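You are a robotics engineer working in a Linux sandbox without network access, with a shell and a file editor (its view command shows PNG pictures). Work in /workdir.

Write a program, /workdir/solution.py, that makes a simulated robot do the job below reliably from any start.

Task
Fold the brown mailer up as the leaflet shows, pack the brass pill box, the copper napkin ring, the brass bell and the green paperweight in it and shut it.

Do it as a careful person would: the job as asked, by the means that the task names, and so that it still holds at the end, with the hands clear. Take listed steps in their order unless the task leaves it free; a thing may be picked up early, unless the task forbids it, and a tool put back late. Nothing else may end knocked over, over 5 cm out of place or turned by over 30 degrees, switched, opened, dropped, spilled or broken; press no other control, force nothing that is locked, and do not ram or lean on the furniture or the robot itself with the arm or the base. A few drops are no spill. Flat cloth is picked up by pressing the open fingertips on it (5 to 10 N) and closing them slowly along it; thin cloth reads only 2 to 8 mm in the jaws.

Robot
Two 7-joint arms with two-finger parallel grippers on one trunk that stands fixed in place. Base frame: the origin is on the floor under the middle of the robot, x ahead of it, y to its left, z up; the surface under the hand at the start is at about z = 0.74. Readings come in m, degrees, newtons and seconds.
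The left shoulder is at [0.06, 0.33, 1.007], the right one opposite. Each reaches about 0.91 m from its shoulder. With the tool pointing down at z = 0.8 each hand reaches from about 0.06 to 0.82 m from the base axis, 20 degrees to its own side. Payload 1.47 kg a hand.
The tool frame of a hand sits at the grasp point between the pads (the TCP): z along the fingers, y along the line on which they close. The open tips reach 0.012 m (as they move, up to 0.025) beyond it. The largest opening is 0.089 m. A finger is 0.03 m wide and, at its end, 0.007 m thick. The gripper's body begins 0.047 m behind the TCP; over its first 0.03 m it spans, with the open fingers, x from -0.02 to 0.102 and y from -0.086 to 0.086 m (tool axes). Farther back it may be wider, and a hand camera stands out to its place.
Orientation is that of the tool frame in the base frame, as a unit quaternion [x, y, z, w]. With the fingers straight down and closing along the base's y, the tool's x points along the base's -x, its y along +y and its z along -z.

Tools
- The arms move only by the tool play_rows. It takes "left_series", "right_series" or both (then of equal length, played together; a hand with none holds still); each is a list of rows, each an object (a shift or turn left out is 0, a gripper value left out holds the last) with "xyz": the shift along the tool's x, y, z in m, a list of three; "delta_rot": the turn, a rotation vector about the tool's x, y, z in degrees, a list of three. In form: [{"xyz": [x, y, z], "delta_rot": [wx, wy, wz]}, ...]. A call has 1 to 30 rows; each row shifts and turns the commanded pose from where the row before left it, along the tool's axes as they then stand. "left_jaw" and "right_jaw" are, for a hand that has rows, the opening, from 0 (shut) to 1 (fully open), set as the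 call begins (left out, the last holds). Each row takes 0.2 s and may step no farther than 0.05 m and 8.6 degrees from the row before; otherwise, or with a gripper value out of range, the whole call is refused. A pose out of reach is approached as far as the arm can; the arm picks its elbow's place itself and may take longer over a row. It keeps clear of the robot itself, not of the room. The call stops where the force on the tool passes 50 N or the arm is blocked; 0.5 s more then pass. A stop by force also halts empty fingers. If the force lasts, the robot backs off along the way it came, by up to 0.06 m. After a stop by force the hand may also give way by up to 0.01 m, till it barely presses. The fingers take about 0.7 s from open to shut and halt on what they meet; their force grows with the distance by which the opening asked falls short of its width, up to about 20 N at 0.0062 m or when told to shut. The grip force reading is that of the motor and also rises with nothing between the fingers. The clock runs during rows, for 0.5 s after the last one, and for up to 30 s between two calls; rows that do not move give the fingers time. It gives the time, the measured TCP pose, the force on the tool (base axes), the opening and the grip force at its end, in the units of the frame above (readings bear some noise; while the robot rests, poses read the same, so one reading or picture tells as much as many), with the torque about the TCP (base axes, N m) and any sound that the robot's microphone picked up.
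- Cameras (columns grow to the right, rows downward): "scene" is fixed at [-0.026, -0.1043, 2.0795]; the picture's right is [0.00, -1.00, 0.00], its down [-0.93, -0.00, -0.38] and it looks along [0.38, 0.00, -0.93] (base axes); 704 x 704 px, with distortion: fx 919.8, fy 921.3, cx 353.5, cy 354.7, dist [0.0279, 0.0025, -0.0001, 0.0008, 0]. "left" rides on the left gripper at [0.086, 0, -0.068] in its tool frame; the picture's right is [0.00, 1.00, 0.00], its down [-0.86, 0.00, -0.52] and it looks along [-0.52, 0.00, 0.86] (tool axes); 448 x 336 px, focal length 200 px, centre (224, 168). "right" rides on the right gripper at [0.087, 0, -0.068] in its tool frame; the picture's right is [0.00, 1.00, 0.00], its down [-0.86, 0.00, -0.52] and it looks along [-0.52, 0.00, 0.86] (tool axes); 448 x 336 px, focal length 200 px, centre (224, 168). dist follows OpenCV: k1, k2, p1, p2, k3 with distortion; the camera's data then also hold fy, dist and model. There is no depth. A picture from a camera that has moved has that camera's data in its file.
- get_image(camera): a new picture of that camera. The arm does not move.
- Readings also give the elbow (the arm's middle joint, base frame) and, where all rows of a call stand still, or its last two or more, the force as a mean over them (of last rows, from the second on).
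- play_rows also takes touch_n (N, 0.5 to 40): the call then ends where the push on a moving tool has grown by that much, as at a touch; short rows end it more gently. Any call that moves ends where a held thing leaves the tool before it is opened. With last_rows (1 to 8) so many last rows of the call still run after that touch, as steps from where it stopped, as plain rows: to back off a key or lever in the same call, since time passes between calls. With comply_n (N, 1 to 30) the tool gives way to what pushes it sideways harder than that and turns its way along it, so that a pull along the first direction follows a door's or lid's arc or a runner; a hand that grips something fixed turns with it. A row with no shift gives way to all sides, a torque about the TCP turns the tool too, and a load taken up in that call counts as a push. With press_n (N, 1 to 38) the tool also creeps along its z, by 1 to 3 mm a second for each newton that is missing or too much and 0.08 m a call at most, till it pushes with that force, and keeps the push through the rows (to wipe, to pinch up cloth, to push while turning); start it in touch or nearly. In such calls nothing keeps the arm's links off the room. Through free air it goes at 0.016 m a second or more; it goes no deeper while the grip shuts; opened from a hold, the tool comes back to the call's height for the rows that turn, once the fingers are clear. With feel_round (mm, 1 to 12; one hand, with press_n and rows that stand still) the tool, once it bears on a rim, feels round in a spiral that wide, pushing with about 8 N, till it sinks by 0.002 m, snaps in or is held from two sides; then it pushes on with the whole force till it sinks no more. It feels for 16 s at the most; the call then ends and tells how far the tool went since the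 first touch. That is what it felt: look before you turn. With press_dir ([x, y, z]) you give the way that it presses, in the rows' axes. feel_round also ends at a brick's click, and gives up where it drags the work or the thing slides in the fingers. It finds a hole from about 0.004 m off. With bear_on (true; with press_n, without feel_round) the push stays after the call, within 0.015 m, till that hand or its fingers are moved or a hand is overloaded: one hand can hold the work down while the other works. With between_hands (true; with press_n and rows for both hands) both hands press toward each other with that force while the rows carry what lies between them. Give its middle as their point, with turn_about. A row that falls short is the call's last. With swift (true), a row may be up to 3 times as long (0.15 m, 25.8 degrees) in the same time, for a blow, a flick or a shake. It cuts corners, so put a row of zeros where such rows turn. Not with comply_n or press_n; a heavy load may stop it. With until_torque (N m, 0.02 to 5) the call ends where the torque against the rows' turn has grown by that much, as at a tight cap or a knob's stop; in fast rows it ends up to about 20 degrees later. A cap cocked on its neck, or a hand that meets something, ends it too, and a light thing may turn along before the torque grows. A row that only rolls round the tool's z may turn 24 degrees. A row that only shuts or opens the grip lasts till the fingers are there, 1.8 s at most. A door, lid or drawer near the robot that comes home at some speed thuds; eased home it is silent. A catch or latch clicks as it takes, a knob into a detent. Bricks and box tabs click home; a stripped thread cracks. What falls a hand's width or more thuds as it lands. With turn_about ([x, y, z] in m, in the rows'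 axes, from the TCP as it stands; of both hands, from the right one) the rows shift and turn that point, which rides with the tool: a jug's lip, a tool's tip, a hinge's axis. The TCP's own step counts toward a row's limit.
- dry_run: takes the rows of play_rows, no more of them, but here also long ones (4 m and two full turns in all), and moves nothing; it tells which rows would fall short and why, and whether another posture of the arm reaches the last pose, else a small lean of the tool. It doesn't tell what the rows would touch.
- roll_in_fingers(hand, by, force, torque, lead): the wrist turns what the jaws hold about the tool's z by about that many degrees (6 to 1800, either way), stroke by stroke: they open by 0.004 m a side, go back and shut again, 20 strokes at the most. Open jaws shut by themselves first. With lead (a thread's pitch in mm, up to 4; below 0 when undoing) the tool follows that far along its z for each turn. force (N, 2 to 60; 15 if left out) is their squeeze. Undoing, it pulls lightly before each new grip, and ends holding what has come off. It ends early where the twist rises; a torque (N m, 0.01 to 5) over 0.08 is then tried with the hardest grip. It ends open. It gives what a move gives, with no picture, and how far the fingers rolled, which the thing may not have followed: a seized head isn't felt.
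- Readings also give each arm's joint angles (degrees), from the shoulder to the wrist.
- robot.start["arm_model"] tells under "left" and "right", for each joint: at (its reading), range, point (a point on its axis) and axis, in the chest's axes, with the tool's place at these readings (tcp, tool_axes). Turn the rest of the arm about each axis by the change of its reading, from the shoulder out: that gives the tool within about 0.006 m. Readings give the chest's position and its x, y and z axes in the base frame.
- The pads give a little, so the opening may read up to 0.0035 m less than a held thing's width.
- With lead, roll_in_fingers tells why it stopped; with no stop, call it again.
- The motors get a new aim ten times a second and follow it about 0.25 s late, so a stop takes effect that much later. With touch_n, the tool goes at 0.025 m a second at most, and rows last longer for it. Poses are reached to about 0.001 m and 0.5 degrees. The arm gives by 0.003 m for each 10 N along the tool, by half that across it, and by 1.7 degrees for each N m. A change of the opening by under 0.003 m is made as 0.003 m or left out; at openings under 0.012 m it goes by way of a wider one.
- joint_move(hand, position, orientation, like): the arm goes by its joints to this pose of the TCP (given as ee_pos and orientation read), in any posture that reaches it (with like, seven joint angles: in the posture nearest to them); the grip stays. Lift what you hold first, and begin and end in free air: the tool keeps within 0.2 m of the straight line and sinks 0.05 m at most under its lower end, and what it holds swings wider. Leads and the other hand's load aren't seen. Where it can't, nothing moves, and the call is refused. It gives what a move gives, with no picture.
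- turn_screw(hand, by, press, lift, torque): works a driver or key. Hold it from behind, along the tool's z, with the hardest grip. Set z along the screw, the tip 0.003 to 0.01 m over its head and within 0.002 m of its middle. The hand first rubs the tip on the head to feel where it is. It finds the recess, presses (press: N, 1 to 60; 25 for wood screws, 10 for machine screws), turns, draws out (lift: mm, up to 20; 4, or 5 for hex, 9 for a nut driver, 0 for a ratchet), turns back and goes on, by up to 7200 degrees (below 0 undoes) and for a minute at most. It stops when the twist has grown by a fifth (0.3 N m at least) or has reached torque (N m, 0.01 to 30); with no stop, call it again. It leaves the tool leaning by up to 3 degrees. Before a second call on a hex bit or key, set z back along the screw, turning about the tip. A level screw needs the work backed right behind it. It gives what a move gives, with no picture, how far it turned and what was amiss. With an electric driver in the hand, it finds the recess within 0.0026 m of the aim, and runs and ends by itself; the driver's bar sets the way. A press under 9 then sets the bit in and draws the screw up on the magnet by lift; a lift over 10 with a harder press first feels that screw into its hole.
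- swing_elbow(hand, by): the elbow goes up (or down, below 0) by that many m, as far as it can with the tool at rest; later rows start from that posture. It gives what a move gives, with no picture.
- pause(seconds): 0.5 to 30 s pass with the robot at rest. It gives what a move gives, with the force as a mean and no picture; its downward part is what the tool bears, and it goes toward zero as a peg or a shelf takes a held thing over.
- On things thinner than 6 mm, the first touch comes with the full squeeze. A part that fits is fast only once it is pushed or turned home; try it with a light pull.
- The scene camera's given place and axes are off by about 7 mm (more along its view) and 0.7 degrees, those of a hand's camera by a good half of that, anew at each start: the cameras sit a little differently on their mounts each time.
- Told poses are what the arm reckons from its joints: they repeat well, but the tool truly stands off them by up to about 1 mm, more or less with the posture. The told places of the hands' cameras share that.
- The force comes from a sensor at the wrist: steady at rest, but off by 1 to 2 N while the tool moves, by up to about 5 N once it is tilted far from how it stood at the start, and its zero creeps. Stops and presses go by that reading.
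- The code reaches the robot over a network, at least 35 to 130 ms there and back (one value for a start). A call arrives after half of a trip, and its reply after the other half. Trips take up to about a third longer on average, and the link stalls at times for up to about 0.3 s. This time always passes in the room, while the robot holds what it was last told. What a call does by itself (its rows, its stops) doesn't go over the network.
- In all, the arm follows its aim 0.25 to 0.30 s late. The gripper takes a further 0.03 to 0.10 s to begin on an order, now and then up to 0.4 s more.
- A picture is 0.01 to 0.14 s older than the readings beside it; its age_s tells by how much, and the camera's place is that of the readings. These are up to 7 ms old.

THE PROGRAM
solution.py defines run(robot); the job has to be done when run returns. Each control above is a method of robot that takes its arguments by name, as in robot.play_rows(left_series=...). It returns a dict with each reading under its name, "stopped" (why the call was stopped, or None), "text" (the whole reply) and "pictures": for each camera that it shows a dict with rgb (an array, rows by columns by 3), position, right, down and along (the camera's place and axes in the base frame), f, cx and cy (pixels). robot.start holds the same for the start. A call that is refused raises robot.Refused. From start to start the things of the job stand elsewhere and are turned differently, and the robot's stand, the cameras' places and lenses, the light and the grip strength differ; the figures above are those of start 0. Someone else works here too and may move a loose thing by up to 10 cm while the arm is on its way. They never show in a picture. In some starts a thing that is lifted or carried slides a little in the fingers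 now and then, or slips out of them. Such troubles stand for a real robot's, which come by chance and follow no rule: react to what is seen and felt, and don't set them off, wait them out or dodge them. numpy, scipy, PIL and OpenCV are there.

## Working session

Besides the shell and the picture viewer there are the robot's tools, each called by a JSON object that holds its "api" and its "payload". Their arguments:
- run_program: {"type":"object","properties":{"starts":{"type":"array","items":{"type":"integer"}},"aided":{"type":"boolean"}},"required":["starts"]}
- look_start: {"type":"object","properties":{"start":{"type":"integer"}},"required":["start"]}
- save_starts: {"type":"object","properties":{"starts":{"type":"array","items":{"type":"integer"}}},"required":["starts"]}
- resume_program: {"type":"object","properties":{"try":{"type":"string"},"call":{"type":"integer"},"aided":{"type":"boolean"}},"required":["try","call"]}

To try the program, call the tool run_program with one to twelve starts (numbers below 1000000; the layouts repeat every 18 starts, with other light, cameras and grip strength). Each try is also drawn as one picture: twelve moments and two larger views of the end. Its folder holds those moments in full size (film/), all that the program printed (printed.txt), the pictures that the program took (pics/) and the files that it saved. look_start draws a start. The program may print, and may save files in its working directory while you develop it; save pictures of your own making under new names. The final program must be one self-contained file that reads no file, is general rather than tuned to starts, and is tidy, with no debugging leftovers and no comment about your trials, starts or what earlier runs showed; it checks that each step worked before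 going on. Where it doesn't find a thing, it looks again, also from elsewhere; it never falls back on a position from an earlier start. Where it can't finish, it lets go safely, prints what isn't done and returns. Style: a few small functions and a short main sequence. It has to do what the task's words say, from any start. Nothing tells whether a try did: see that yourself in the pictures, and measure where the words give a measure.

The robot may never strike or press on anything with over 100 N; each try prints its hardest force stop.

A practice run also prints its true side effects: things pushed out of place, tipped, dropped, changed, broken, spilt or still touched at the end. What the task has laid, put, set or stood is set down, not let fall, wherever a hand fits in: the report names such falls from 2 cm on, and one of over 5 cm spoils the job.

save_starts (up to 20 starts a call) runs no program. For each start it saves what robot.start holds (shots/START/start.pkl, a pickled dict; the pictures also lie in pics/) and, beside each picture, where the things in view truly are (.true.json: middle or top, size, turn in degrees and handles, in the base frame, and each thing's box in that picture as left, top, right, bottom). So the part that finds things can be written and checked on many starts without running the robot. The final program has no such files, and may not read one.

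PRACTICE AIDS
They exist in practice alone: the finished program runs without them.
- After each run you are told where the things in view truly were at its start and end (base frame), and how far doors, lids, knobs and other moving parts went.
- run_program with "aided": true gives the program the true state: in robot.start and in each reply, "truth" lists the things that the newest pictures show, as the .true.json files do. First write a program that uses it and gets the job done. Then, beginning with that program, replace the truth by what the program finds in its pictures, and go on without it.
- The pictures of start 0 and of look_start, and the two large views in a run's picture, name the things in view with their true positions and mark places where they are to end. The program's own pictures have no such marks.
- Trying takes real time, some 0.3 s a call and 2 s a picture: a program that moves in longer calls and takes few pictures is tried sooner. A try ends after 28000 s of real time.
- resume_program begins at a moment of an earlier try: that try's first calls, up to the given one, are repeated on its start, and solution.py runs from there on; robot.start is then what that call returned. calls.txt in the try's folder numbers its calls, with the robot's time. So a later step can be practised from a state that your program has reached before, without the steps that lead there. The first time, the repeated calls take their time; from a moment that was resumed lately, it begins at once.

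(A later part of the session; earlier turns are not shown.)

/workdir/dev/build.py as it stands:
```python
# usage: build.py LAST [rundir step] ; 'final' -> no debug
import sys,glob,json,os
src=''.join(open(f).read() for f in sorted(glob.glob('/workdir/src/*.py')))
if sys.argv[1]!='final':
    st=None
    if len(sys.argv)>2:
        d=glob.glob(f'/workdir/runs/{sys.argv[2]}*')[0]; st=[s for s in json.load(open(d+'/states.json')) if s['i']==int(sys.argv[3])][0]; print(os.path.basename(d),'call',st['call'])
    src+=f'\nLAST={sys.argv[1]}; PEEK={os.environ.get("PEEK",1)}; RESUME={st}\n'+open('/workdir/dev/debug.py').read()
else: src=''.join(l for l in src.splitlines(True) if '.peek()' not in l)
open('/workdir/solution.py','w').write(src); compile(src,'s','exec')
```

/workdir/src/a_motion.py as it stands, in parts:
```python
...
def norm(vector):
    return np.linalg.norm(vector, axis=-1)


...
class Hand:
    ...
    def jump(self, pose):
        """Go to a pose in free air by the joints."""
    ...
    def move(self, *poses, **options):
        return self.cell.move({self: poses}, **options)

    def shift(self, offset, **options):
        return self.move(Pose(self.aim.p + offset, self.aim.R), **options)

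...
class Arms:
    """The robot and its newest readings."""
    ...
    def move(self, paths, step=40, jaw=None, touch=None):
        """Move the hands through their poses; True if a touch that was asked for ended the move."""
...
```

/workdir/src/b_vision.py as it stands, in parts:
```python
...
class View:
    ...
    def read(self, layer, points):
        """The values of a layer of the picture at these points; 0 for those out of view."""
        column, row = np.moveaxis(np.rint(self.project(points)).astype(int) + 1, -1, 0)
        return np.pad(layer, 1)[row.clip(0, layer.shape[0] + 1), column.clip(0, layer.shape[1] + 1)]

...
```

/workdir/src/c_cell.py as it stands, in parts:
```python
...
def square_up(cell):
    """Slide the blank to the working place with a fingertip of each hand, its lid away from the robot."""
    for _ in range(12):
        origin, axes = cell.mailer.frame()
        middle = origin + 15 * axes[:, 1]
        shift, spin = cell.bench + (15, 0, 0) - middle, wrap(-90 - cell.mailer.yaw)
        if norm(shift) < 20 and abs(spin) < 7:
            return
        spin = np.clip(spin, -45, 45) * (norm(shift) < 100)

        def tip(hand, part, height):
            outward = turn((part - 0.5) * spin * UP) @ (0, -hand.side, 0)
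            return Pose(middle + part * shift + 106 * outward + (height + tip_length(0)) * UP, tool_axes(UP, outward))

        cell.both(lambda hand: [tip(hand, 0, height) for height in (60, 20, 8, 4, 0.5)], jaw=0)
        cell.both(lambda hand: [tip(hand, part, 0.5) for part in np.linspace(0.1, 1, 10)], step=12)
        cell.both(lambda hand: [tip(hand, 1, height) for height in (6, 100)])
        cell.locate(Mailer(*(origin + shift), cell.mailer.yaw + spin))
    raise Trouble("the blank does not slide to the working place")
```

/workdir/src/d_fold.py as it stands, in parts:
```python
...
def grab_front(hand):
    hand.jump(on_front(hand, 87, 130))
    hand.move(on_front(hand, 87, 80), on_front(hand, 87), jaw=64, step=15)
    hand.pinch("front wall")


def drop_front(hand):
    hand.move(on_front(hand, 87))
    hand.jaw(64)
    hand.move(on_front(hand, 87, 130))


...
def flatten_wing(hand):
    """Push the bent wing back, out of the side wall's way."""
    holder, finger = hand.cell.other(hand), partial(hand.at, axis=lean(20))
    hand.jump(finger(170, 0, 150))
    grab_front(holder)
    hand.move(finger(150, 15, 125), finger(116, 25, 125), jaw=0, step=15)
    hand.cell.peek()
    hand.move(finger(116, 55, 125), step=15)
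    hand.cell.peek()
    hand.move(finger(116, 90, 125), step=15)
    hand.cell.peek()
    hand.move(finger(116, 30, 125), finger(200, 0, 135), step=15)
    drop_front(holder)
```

```bash
cd /workdir; cat > dev/ed.py <<'E'
def sub(f,a,b):
    f='/workdir/src/'+f+'.py'; s=open(f).read(); assert s.count(a)==1,(f,a,s.count(a)); open(f,'w').write(s.replace(a,b))
def cut(f,a,b,new):
    f='/workdir/src/'+f+'.py'; s=open(f).read(); i=s.index(a); j=s.index(b,i) if b else len(s); open(f,'w').write(s[:i]+new+s[j:])
E
PYTHONPATH=dev python3 - <<'E'
from ed import *
cut('d_fold','    hand.jump(finger(170, 0, 150))',None,'''    hand.jump(finger(170, -10, 150))
    grab_front(holder)
    hand.move(finger(150, -10, 125), finger(116, 0, 125), jaw=0, step=10)
    hand.move(finger(116, 90, 125), finger(116, 20, 125), finger(200, 0, 135), step=15)
    drop_front(holder)
''')
E
cat >> dev/debug.py <<'E'
if WATCH:
    _call2=Arms.call
    def call2(s,control,**a):
        r=_call2(s,control,**a)
        if control!='get_image' and WATCH[0]<s.reply['clock']<WATCH[1]:
            for c in('left','right','scene'): _call2(s,'get_image',camera=c)
        return r
    Arms.call=call2
E
sed -i 's/PEEK={os.environ.get("PEEK",1)};/PEEK={os.environ.get("PEEK",1)}; WATCH={os.environ.get("WATCH",0)};/' dev/build.py; WATCH=85,125 python3 dev/build.py 2
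```

```text
(no output)
```

{"api": "run_program", "payload": {"starts": [4], "aided": true}}

```text
start 4: the program ran to its end; ended at 188 s after 168 calls; force stops 0; side effects: none; picture: runs/084_start4/film.png
truly, at the start (base frame, m): brown mailer middle [0.479, -0.027, 0.741], turned 16.0 degrees; brass pill box middle [0.412, 0.369, 0.751], turned 113.0 degrees; brown mailer inside top [0.478, -0.023, 0.743], turned 16.0 degrees; copper napkin ring middle [0.738, 0.095, 0.753], turned -118.0 degrees; brass bell middle [0.49, -0.242, 0.756], turned -176.0 degrees; green paperweight middle [0.314, -0.187, 0.749], turned -12.0 degrees; brown mailer lid middle [0.431, 0.141, 0.741], turned to -0.0 degrees (shut 90.0, open 0.0); brown mailer left front ear middle [0.391, -0.142, 0.741], turned to -0.0 degrees (shut 90.0, open 0.0); brown mailer back wall middle [0.455, 0.058, 0.741], turned to -0.0 degrees (shut 90.0, open 0.0); brown mailer tuck flap middle [0.408, 0.22, 0.741], turned to -0.0 degrees (shut 90.0, open 0.0); brown mailer right lid wing middle [0.53, 0.17, 0.741], turned to 0.0 degrees (shut 90.0, open 0.0); brown mailer front wall middle [0.503, -0.111, 0.741], turned to 0.0 degrees (shut 90.0, open 0.0); brown mailer left lid wing middle [0.331, 0.114, 0.741], turned to 0.0 degrees (shut 90.0, open 0.0); brown mailer right back ear middle [0.567, 0.088, 0.741], turned to 0.0 degrees (shut 90.0, open 0.0); brown mailer left outer wall middle [0.361, -0.061, 0.741], turned to -0.0 degrees (shut 90.0, open 0.0); brown mailer left wall top middle [0.33, -0.069, 0.741], turned to 0.0 degrees (shut 90.0, open 0.0)
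truly, at the end (base frame, m): brown mailer middle [0.457, -0.003, 0.742], turned -84.0 degrees; brass pill box middle [0.412, 0.369, 0.751], turned 113.0 degrees; brown mailer inside top [0.461, -0.003, 0.743], turned -84.0 degrees; copper napkin ring middle [0.668, 0.352, 0.753], turned -95.0 degrees; brass bell middle [0.489, -0.367, 0.756], turned 168.0 degrees; green paperweight middle [0.371, -0.353, 0.749], turned -48.0 degrees; brown mailer left inner wall middle [0.438, 0.182, 0.742], turned to 0.0 degrees (shut 90.0, open 0.0); brown mailer left wall top middle [0.441, 0.151, 0.742], turned to 0.0 degrees (shut 90.0, open 0.0); brown mailer right front ear middle [0.382, -0.127, 0.742], turned to 0.0 degrees (shut 90.0, open 0.0); brown mailer right inner wall middle [0.476, -0.189, 0.742], turned to 0.0 degrees (shut 90.0, open 0.0); brown mailer right wall top middle [0.472, -0.157, 0.742], turned to 0.0 degrees (shut 90.0, open 0.0); brown mailer left outer wall middle [0.444, 0.119, 0.742], turned to -0.0 degrees (shut 90.0, open 0.0); brown mailer left front ear middle [0.359, 0.103, 0.742], turned to 0.0 degrees (shut 90.0, open 0.0); brown mailer right outer wall middle [0.469, -0.125, 0.742], turned to 0.0 degrees (shut 90.0, open 0.0); brown mailer left back ear middle [0.531, 0.121, 0.742], turned to 0.0 degrees (shut 90.0, open 0.0); brown mailer right back ear middle [0.555, -0.11, 0.742], turned to 0.0 degrees (shut 90.0, open 0.0)
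truly, parts that move: brown mailer lid turns from 90 (shut) to 0 (open) degrees: -0 at the start, -0 to -0 on the way, 0 at the end; brown mailer left front ear turns from 90 (shut) to 0 (open) degrees: -0 at the start, -0 to -0 on the way, 0 at the end; brown mailer back wall turns from 90 (shut) to 0 (open) degrees: -0 at the start, -0 to -0 on the way, -0 at the end; brown mailer tuck flap turns from 90 (shut) to 0 (open) degrees: -0 at the start, -0 to -0 on the way, 0 at the end; brown mailer right lid wing turns from 90 (shut) to 0 (open) degrees: 0 at the start, 0 to 0.1 on the way, 0.1 at the end; brown mailer front wall turns from 90 (shut) to 0 (open) degrees: 0 at the start, 0 to 0 on the way, 0 at the end; brown mailer left lid wing turns from 90 (shut) to 0 (open) degrees: 0 at the start, 0 to 0.1 on the way, 0.1 at the end; brown mailer right back ear turns from 90 (shut) to 0 (open) degrees: 0 at the start, 0 to 0 on the way, 0 at the end
ok up to 2 t 188.0
```

```bash
cd /workdir; dev/LL | tail -42 | cut -c1-170
```

```text
  118 call2 jm R [-102.7 -141.3 222.4] F[0. 0. 0.1] op88.4/0    
  SEE [479.  -26.2 740. ] 16.0 err [0.2 0.8] -0.0 tilt 0 q1569/1652 
== 2 square the blank up call 123 t 124.2
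  124 call2  L [11.7 120.1 3.2] F[0.9 1.3 6.2] op0.0/23  | R [12.5 -90.4 3.4] F[-2.2 -0.3 6.8] op0.0/22    
  125 call2  L [-59.8 112.1 3.1] F[2.9 2.1 7.9] op0.0/22  | R [-70.3 -55.1 3.5] F[2.8 -1.9 6.3] op0.0/22    
  126 call2  L [-59.4 112.4 100.3] F[0.5 0. -0.4] op0.0/21  | R [-72.4 -54.3 100.4] F[-0.1 -0.1 0.3] op0.0/21    
  127 call2  L [-59.7 112. 112.2] F[0.4 -0.3 -0.3] op88.9/0  | R [-72.2 -54.3 112.4] F[0.2 0. 0.3] op88.9/0    
  128 call2 jm L [-1.5 224.6 221.7] F[0.1 -0.6 -0.3] op88.9/0    
  129 call2 jm R [-103.1 -141.1 221.7] F[0.1 0.1 0.2] op88.9/0    
  SEE [480.8 -20.5 740. ] -2.3 err [-0.3  0.5] -0.3 tilt 0 q1588/1665 
  132 call2  L [44.1 110.4 3.2] F[0.6 0.5 4.1] op0.0/22  | R [44.8 -81.4 3.4] F[-2.8 -1.8 6.9] op0.0/22    
  133 call2  L [-20.3 120. 3.2] F[4.5 1.2 7.7] op0.0/23  | R [-51.3 -80. 3.4] F[3.1 -2. 6.7] op0.0/22    
  134 call2  L [-19.8 119.5 99.6] F[0.1 -0.3 -0.2] op0.0/22  | R [-53.2 -80.1 99.5] F[-0.2 -0.1 -0.1] op0.0/23    
  135 call2  L [-19.7 119.2 111.9] F[0.3 -0.1 0. ] op88.9/0  | R [-53.5 -79.4 112.4] F[0. 0. 0.1] op88.9/0    
  136 call2 jm L [68.6 207.6 222.6] F[0.6 -0.2 -0.2] op88.9/0    
  137 call2 jm R [-53.4 -171.8 221.7] F[0.1 0.3 0.1] op88.9/0    
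  SEE [480.8 -18.5 740. ] -18.1 err [-0.4  0.4] -0.1 tilt 0 q1536/1641 
  140 call2  L [68.5 95.3 3.1] F[1.8 0.5 5.2] op0.0/22  | R [69.2 -64.8 3.5] F[-1.7 -1.6 7.2] op0.0/22    
  141 call2  L [12.9 118.7 3.1] F[5. 0.1 8.5] op0.0/22  | R [-26.4 -92.8 3.4] F[3.2 -0.6 6.7] op0.0/22    
  142 call2  L [12.7 118.3 99.3] F[-0.2 -0.5 -0.2] op0.0/23  | R [-29.4 -93.3 99.8] F[-0. -0.2 -0.2] op0.0/22    
  143 call2  L [12.7 118. 112.2] F[0.4 -0.4 0. ] op88.9/0  | R [-29. -93.1 112.2] F[0. 0.2 0.1] op88.9/0    
  144 call2 jm L [121.1 179.2 222.2] F[0.3 -0.6 -0.2] op88.9/0    
  145 call2 jm R [-3.4 -182.3 221.8] F[-0.1 0.1 0.2] op88.9/0    
  SEE [476.4 -16.1 740. ] -38.4 err [-0.2  1. ] -0.4 tilt 0 q1544/1654 
  148 call2  L [91.4 66.7 3.1] F[2.5 -0.2 6.4] op0.0/22  | R [93.1 -36. 3.6] F[-0.9 -3.4 7.5] op0.0/22    
  149 call2  L [47.4 108.2 3.3] F[3.3 -0.5 7.6] op0.0/22  | R [11.5 -95.4 3.4] F[3.2 0.8 6.2] op0.0/22    
  150 call2  L [47.8 107.3 99.6] F[0.4 -0. -0.4] op0.0/22  | R [10.4 -96.5 100.3] F[-0.2 0.2 0.4] op0.0/18    
  151 call2  L [47.5 107.4 111.8] F[0.3 -0.4 -0.6] op88.9/0  | R [10.5 -96.7 112.1] F[-0.1 0.2 0.2] op88.9/0    
  152 call2 jm L [175. 124.5 222.1] F[0.5 -0.3 -0.1] op88.9/0    
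  153 call2 jm R [60.8 -173.8 222.3] F[-0.2 0.1 0.3] op88.9/0    
  SEE [467.8 -10.3 740. ] -65.4 err [-0.3  1. ] -0.4 tilt 0 q1541/1645 
  156 call2  L [102.4 38.2 3.2] F[2.9 -2. 7. ] op0.0/22  | R [103.5 -6.9 3.4] F[0.6 -2.4 7.2] op0.0/22    
  157 call2  L [93.9 66. 3.2] F[2.8 -1.9 7.8] op0.0/22  | R [75.1 -60.2 3.2] F[1.9 1.9 5.8] op0.0/22    
  158 call2  L [95.1 65.7 99. ] F[0.1 -0.5 -0.7] op0.0/19  | R [74.5 -63. 99.4] F[-0.3 0. 0.1] op0.0/22    
  159 call2  L [94.7 65.8 111.7] F[-0.2 -0.2 0.1] op88.9/0  | R [74.2 -61.9 112.2] F[-0.1 0.2 0.2] op88.9/0    
  160 call2 jm L [206.8 29.4 221.9] F[-0.1 -0.3 -0.1] op88.9/0    
  161 call2 jm R [138.7 -129.3 222.6] F[-0.5 -0.1 0.4] op88.9/0    
  SEE [456.9  -3.3 740. ] -84.1 err [ 0.3 -0.1] -0.1 tilt 0 q1588/1740 
  164 call2  L [197.4 -29.4 222.1] F[0.1 -0.5 -0.1] op88.9/0  | R [180.6 -67.6 222.2] F[-0.1 -0.1 0.2] op88.9/0    
  165 call2 jm L [198.4 -40. 221.7] F[-0.3 -0.4 0.1] op88.9/0    
  166 call2 jm R [179.3 -78.9 221.9] F[-0.2 -0.2 0.3] op88.9/0    
  SEE [456.8  -3.3 740. ] -84.1 err [ 0.3 -0.2] -0.1 tilt 0 q1588/1729 
```

```bash
cd /workdir; grep -n -B3 -A3 "MOVED leaf" runs/084_start4/log.txt | cut -c1-170; python3 - <<'E'
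import pickle
S=pickle.load(open('runs/084_start4/shots.pkl','rb'))
for n,name,cam,pic,tr in S:
    for x in tr or []:
        if x['name']=='leaflet': print(n,cam,x['centre'],x['yaw'])
E
sed -n 66,125p runs/084_start4/calls.txt | grep -v get_image | tr '\n' ';'
```

```text
66 left [0.852, -0.198, 0.873] -89.0
67 right [0.852, -0.198, 0.873] -89.0
68 scene [0.852, -0.198, 0.873] -89.0
69 left [0.852, -0.198, 0.873] -89.0
71 left [0.852, -0.198, 0.873] -89.0
72 right [0.852, -0.198, 0.873] -89.0
73 scene [0.852, -0.198, 0.873] -89.0
75 left [0.852, -0.198, 0.873] -89.0
76 right [0.852, -0.198, 0.873] -89.0
77 scene [0.852, -0.198, 0.873] -89.0
79 left [0.852, -0.198, 0.873] -89.0
80 right [0.852, -0.198, 0.873] -89.0
81 scene [0.852, -0.198, 0.873] -89.0
83 left [0.852, -0.198, 0.873] -89.0
84 right [0.852, -0.198, 0.873] -89.0
85 scene [0.852, -0.198, 0.873] -89.0
70 92.7 s play_rows;74 94.0 s play_rows;78 96.0 s play_rows;82 98.0 s play_rows;86 101.4 s play_rows;90 103.5 s play_rows;94 105.7 s play_rows;98 107.6 s play_rows;102 109.1 s play_rows;106 110.8 s play_rows;110 112.4 s play_rows;114 118.3 s joint_move;118 124.2 s joint_move;124 127.3 s play_rows;125 130.0 s play_rows;
```

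```bash
cd /workdir; python3 - <<'E'
import pickle,numpy as np
from PIL import Image,ImageDraw
S=pickle.load(open('runs/084_start4/shots.pkl','rb'))
ims=[]
for n,name,cam,pic,tr in S:
    if cam=='scene' and n>=85 and n in (85,89,93,113,117,121):
        im=Image.fromarray(np.uint8(pic['rgb'])).crop((0,0,500,450)); ImageDraw.Draw(im).text((5,5),str(n)); ims.append(np.array(im))
Image.fromarray(np.vstack([np.hstack(ims[:3]),np.hstack(ims[3:6])])).save('/tmp/m.png')
E
grep " 8[26] call2\| 90 call2" runs/084_start4/log.txt
```

```text
  82 call2  L [-282.3 46.8 47.2] F[0.5 -0.2 -0.5] op43.6/27 J[1 72 -19 48 -120]   
  86 call2  L [-286.4 310.6 47.3] F[0.6 -0. -0.6] op43.6/27 J[-4 104 -13 36 -122]   
  90 call2  L [-286.3 311. 32.7] F[0.5 0.2 -0.7] op43.6/27 J[-4 104 -13 35 -122]   
```

View /tmp/m.png

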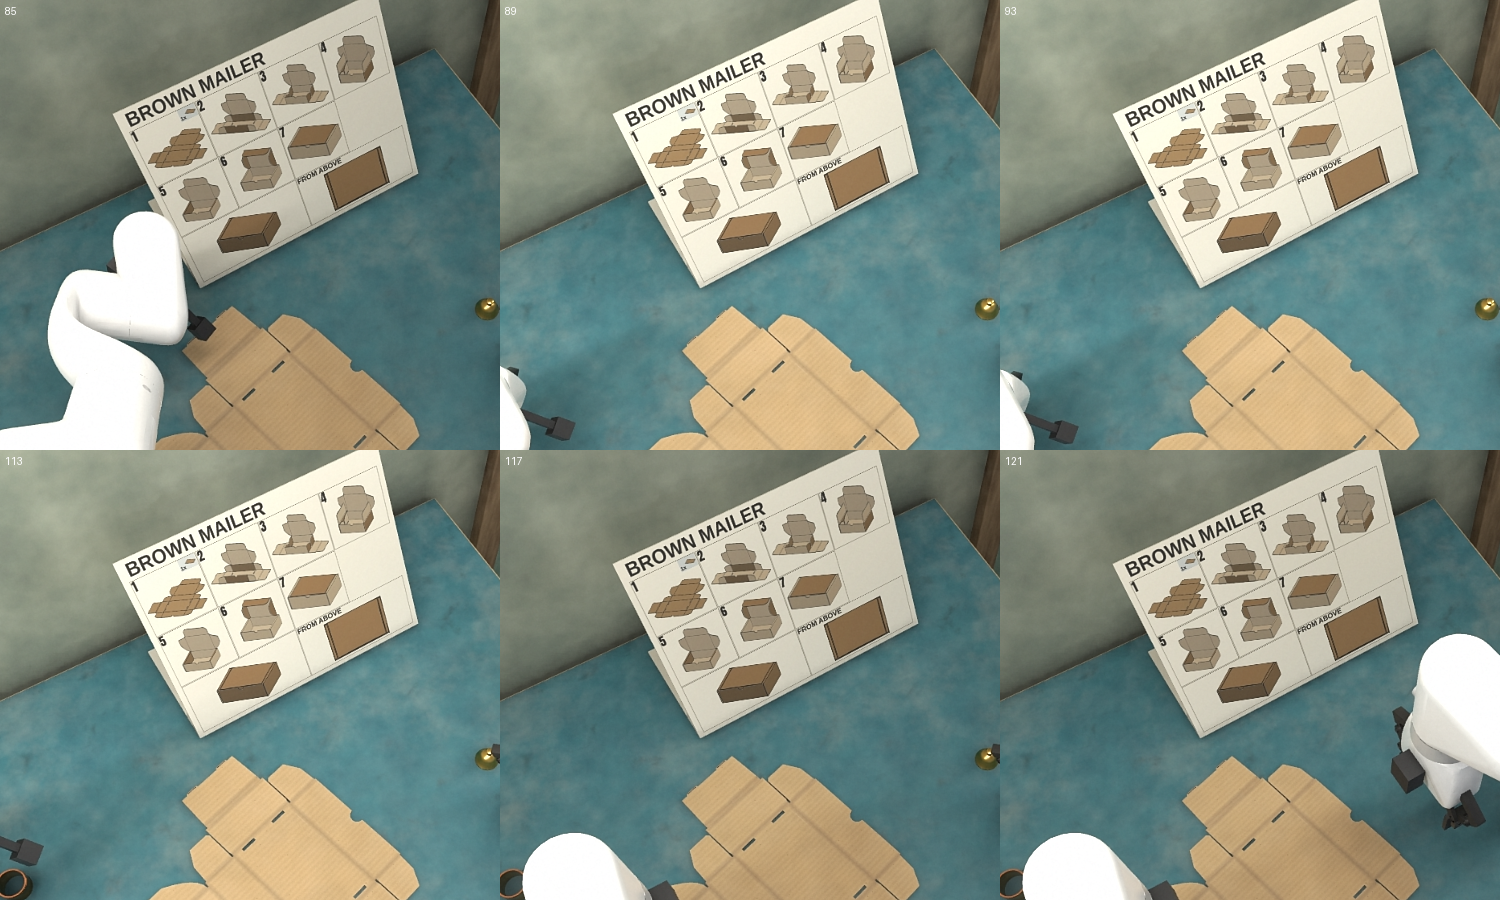

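```bash
cd /workdir; python3 - <<'E'
from PIL import Image,ImageDraw
import glob,numpy as np
a=sorted(glob.glob('runs/081_start4/film/*.png'))[1:4]; b=sorted(glob.glob('runs/084_start4/film/*.png')); b=[b[6],b[8],b[-1]]
def L(f):
    im=Image.open(f).convert('RGB').crop((120,0,520,400)); ImageDraw.Draw(im).text((5,5),f[5:]); return np.array(im)
Image.fromarray(np.vstack([np.hstack([L(f) for f in a]),np.hstack([L(f) for f in b])])).save('/tmp/m.png')
import pickle
S=pickle.load(open('runs/081_start4/shots.pkl','rb')); T=pickle.load(open('runs/084_start4/shots.pkl','rb'))
x=[np.uint8(p['rgb']) for n,_,c,p,_ in S if n in(84,92,100)]; y=[np.uint8(p['rgb']) for n,_,c,p,_ in T if n in(122,130,138)]
M=Image.new('RGB',(1344,1472)); M.paste(Image.open('/tmp/m.png')); M.paste(Image.fromarray(np.vstack([np.hstack(x),np.hstack(y)])),(0,800)); M.resize((1008,1104)).save('/tmp/m.png')
E
```

```text
(no output)
```

View /tmp/m.png

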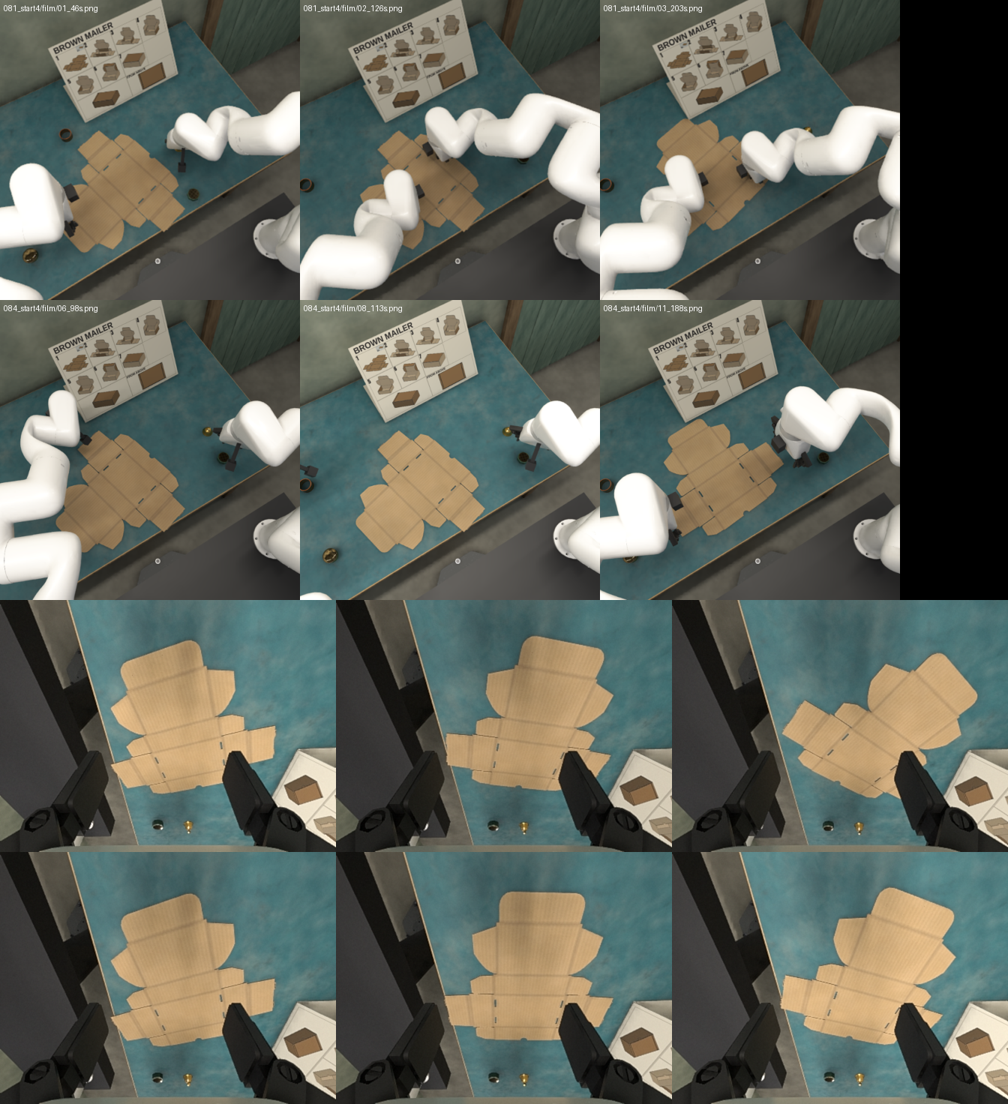

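```bash
cd /workdir; PYTHONPATH=dev python3 - <<'E'
from ed import *
sub('c_cell','''        spin = np.clip(spin, -45, 45) * (norm(shift) < 100)
''','''        spin = np.clip(1.3 * spin, -50, 50) * (norm(shift) < 50)
        shift[0] -= abs(spin) / 4
''')
E
python3 dev/build.py 19
```

```text
(no output)
```

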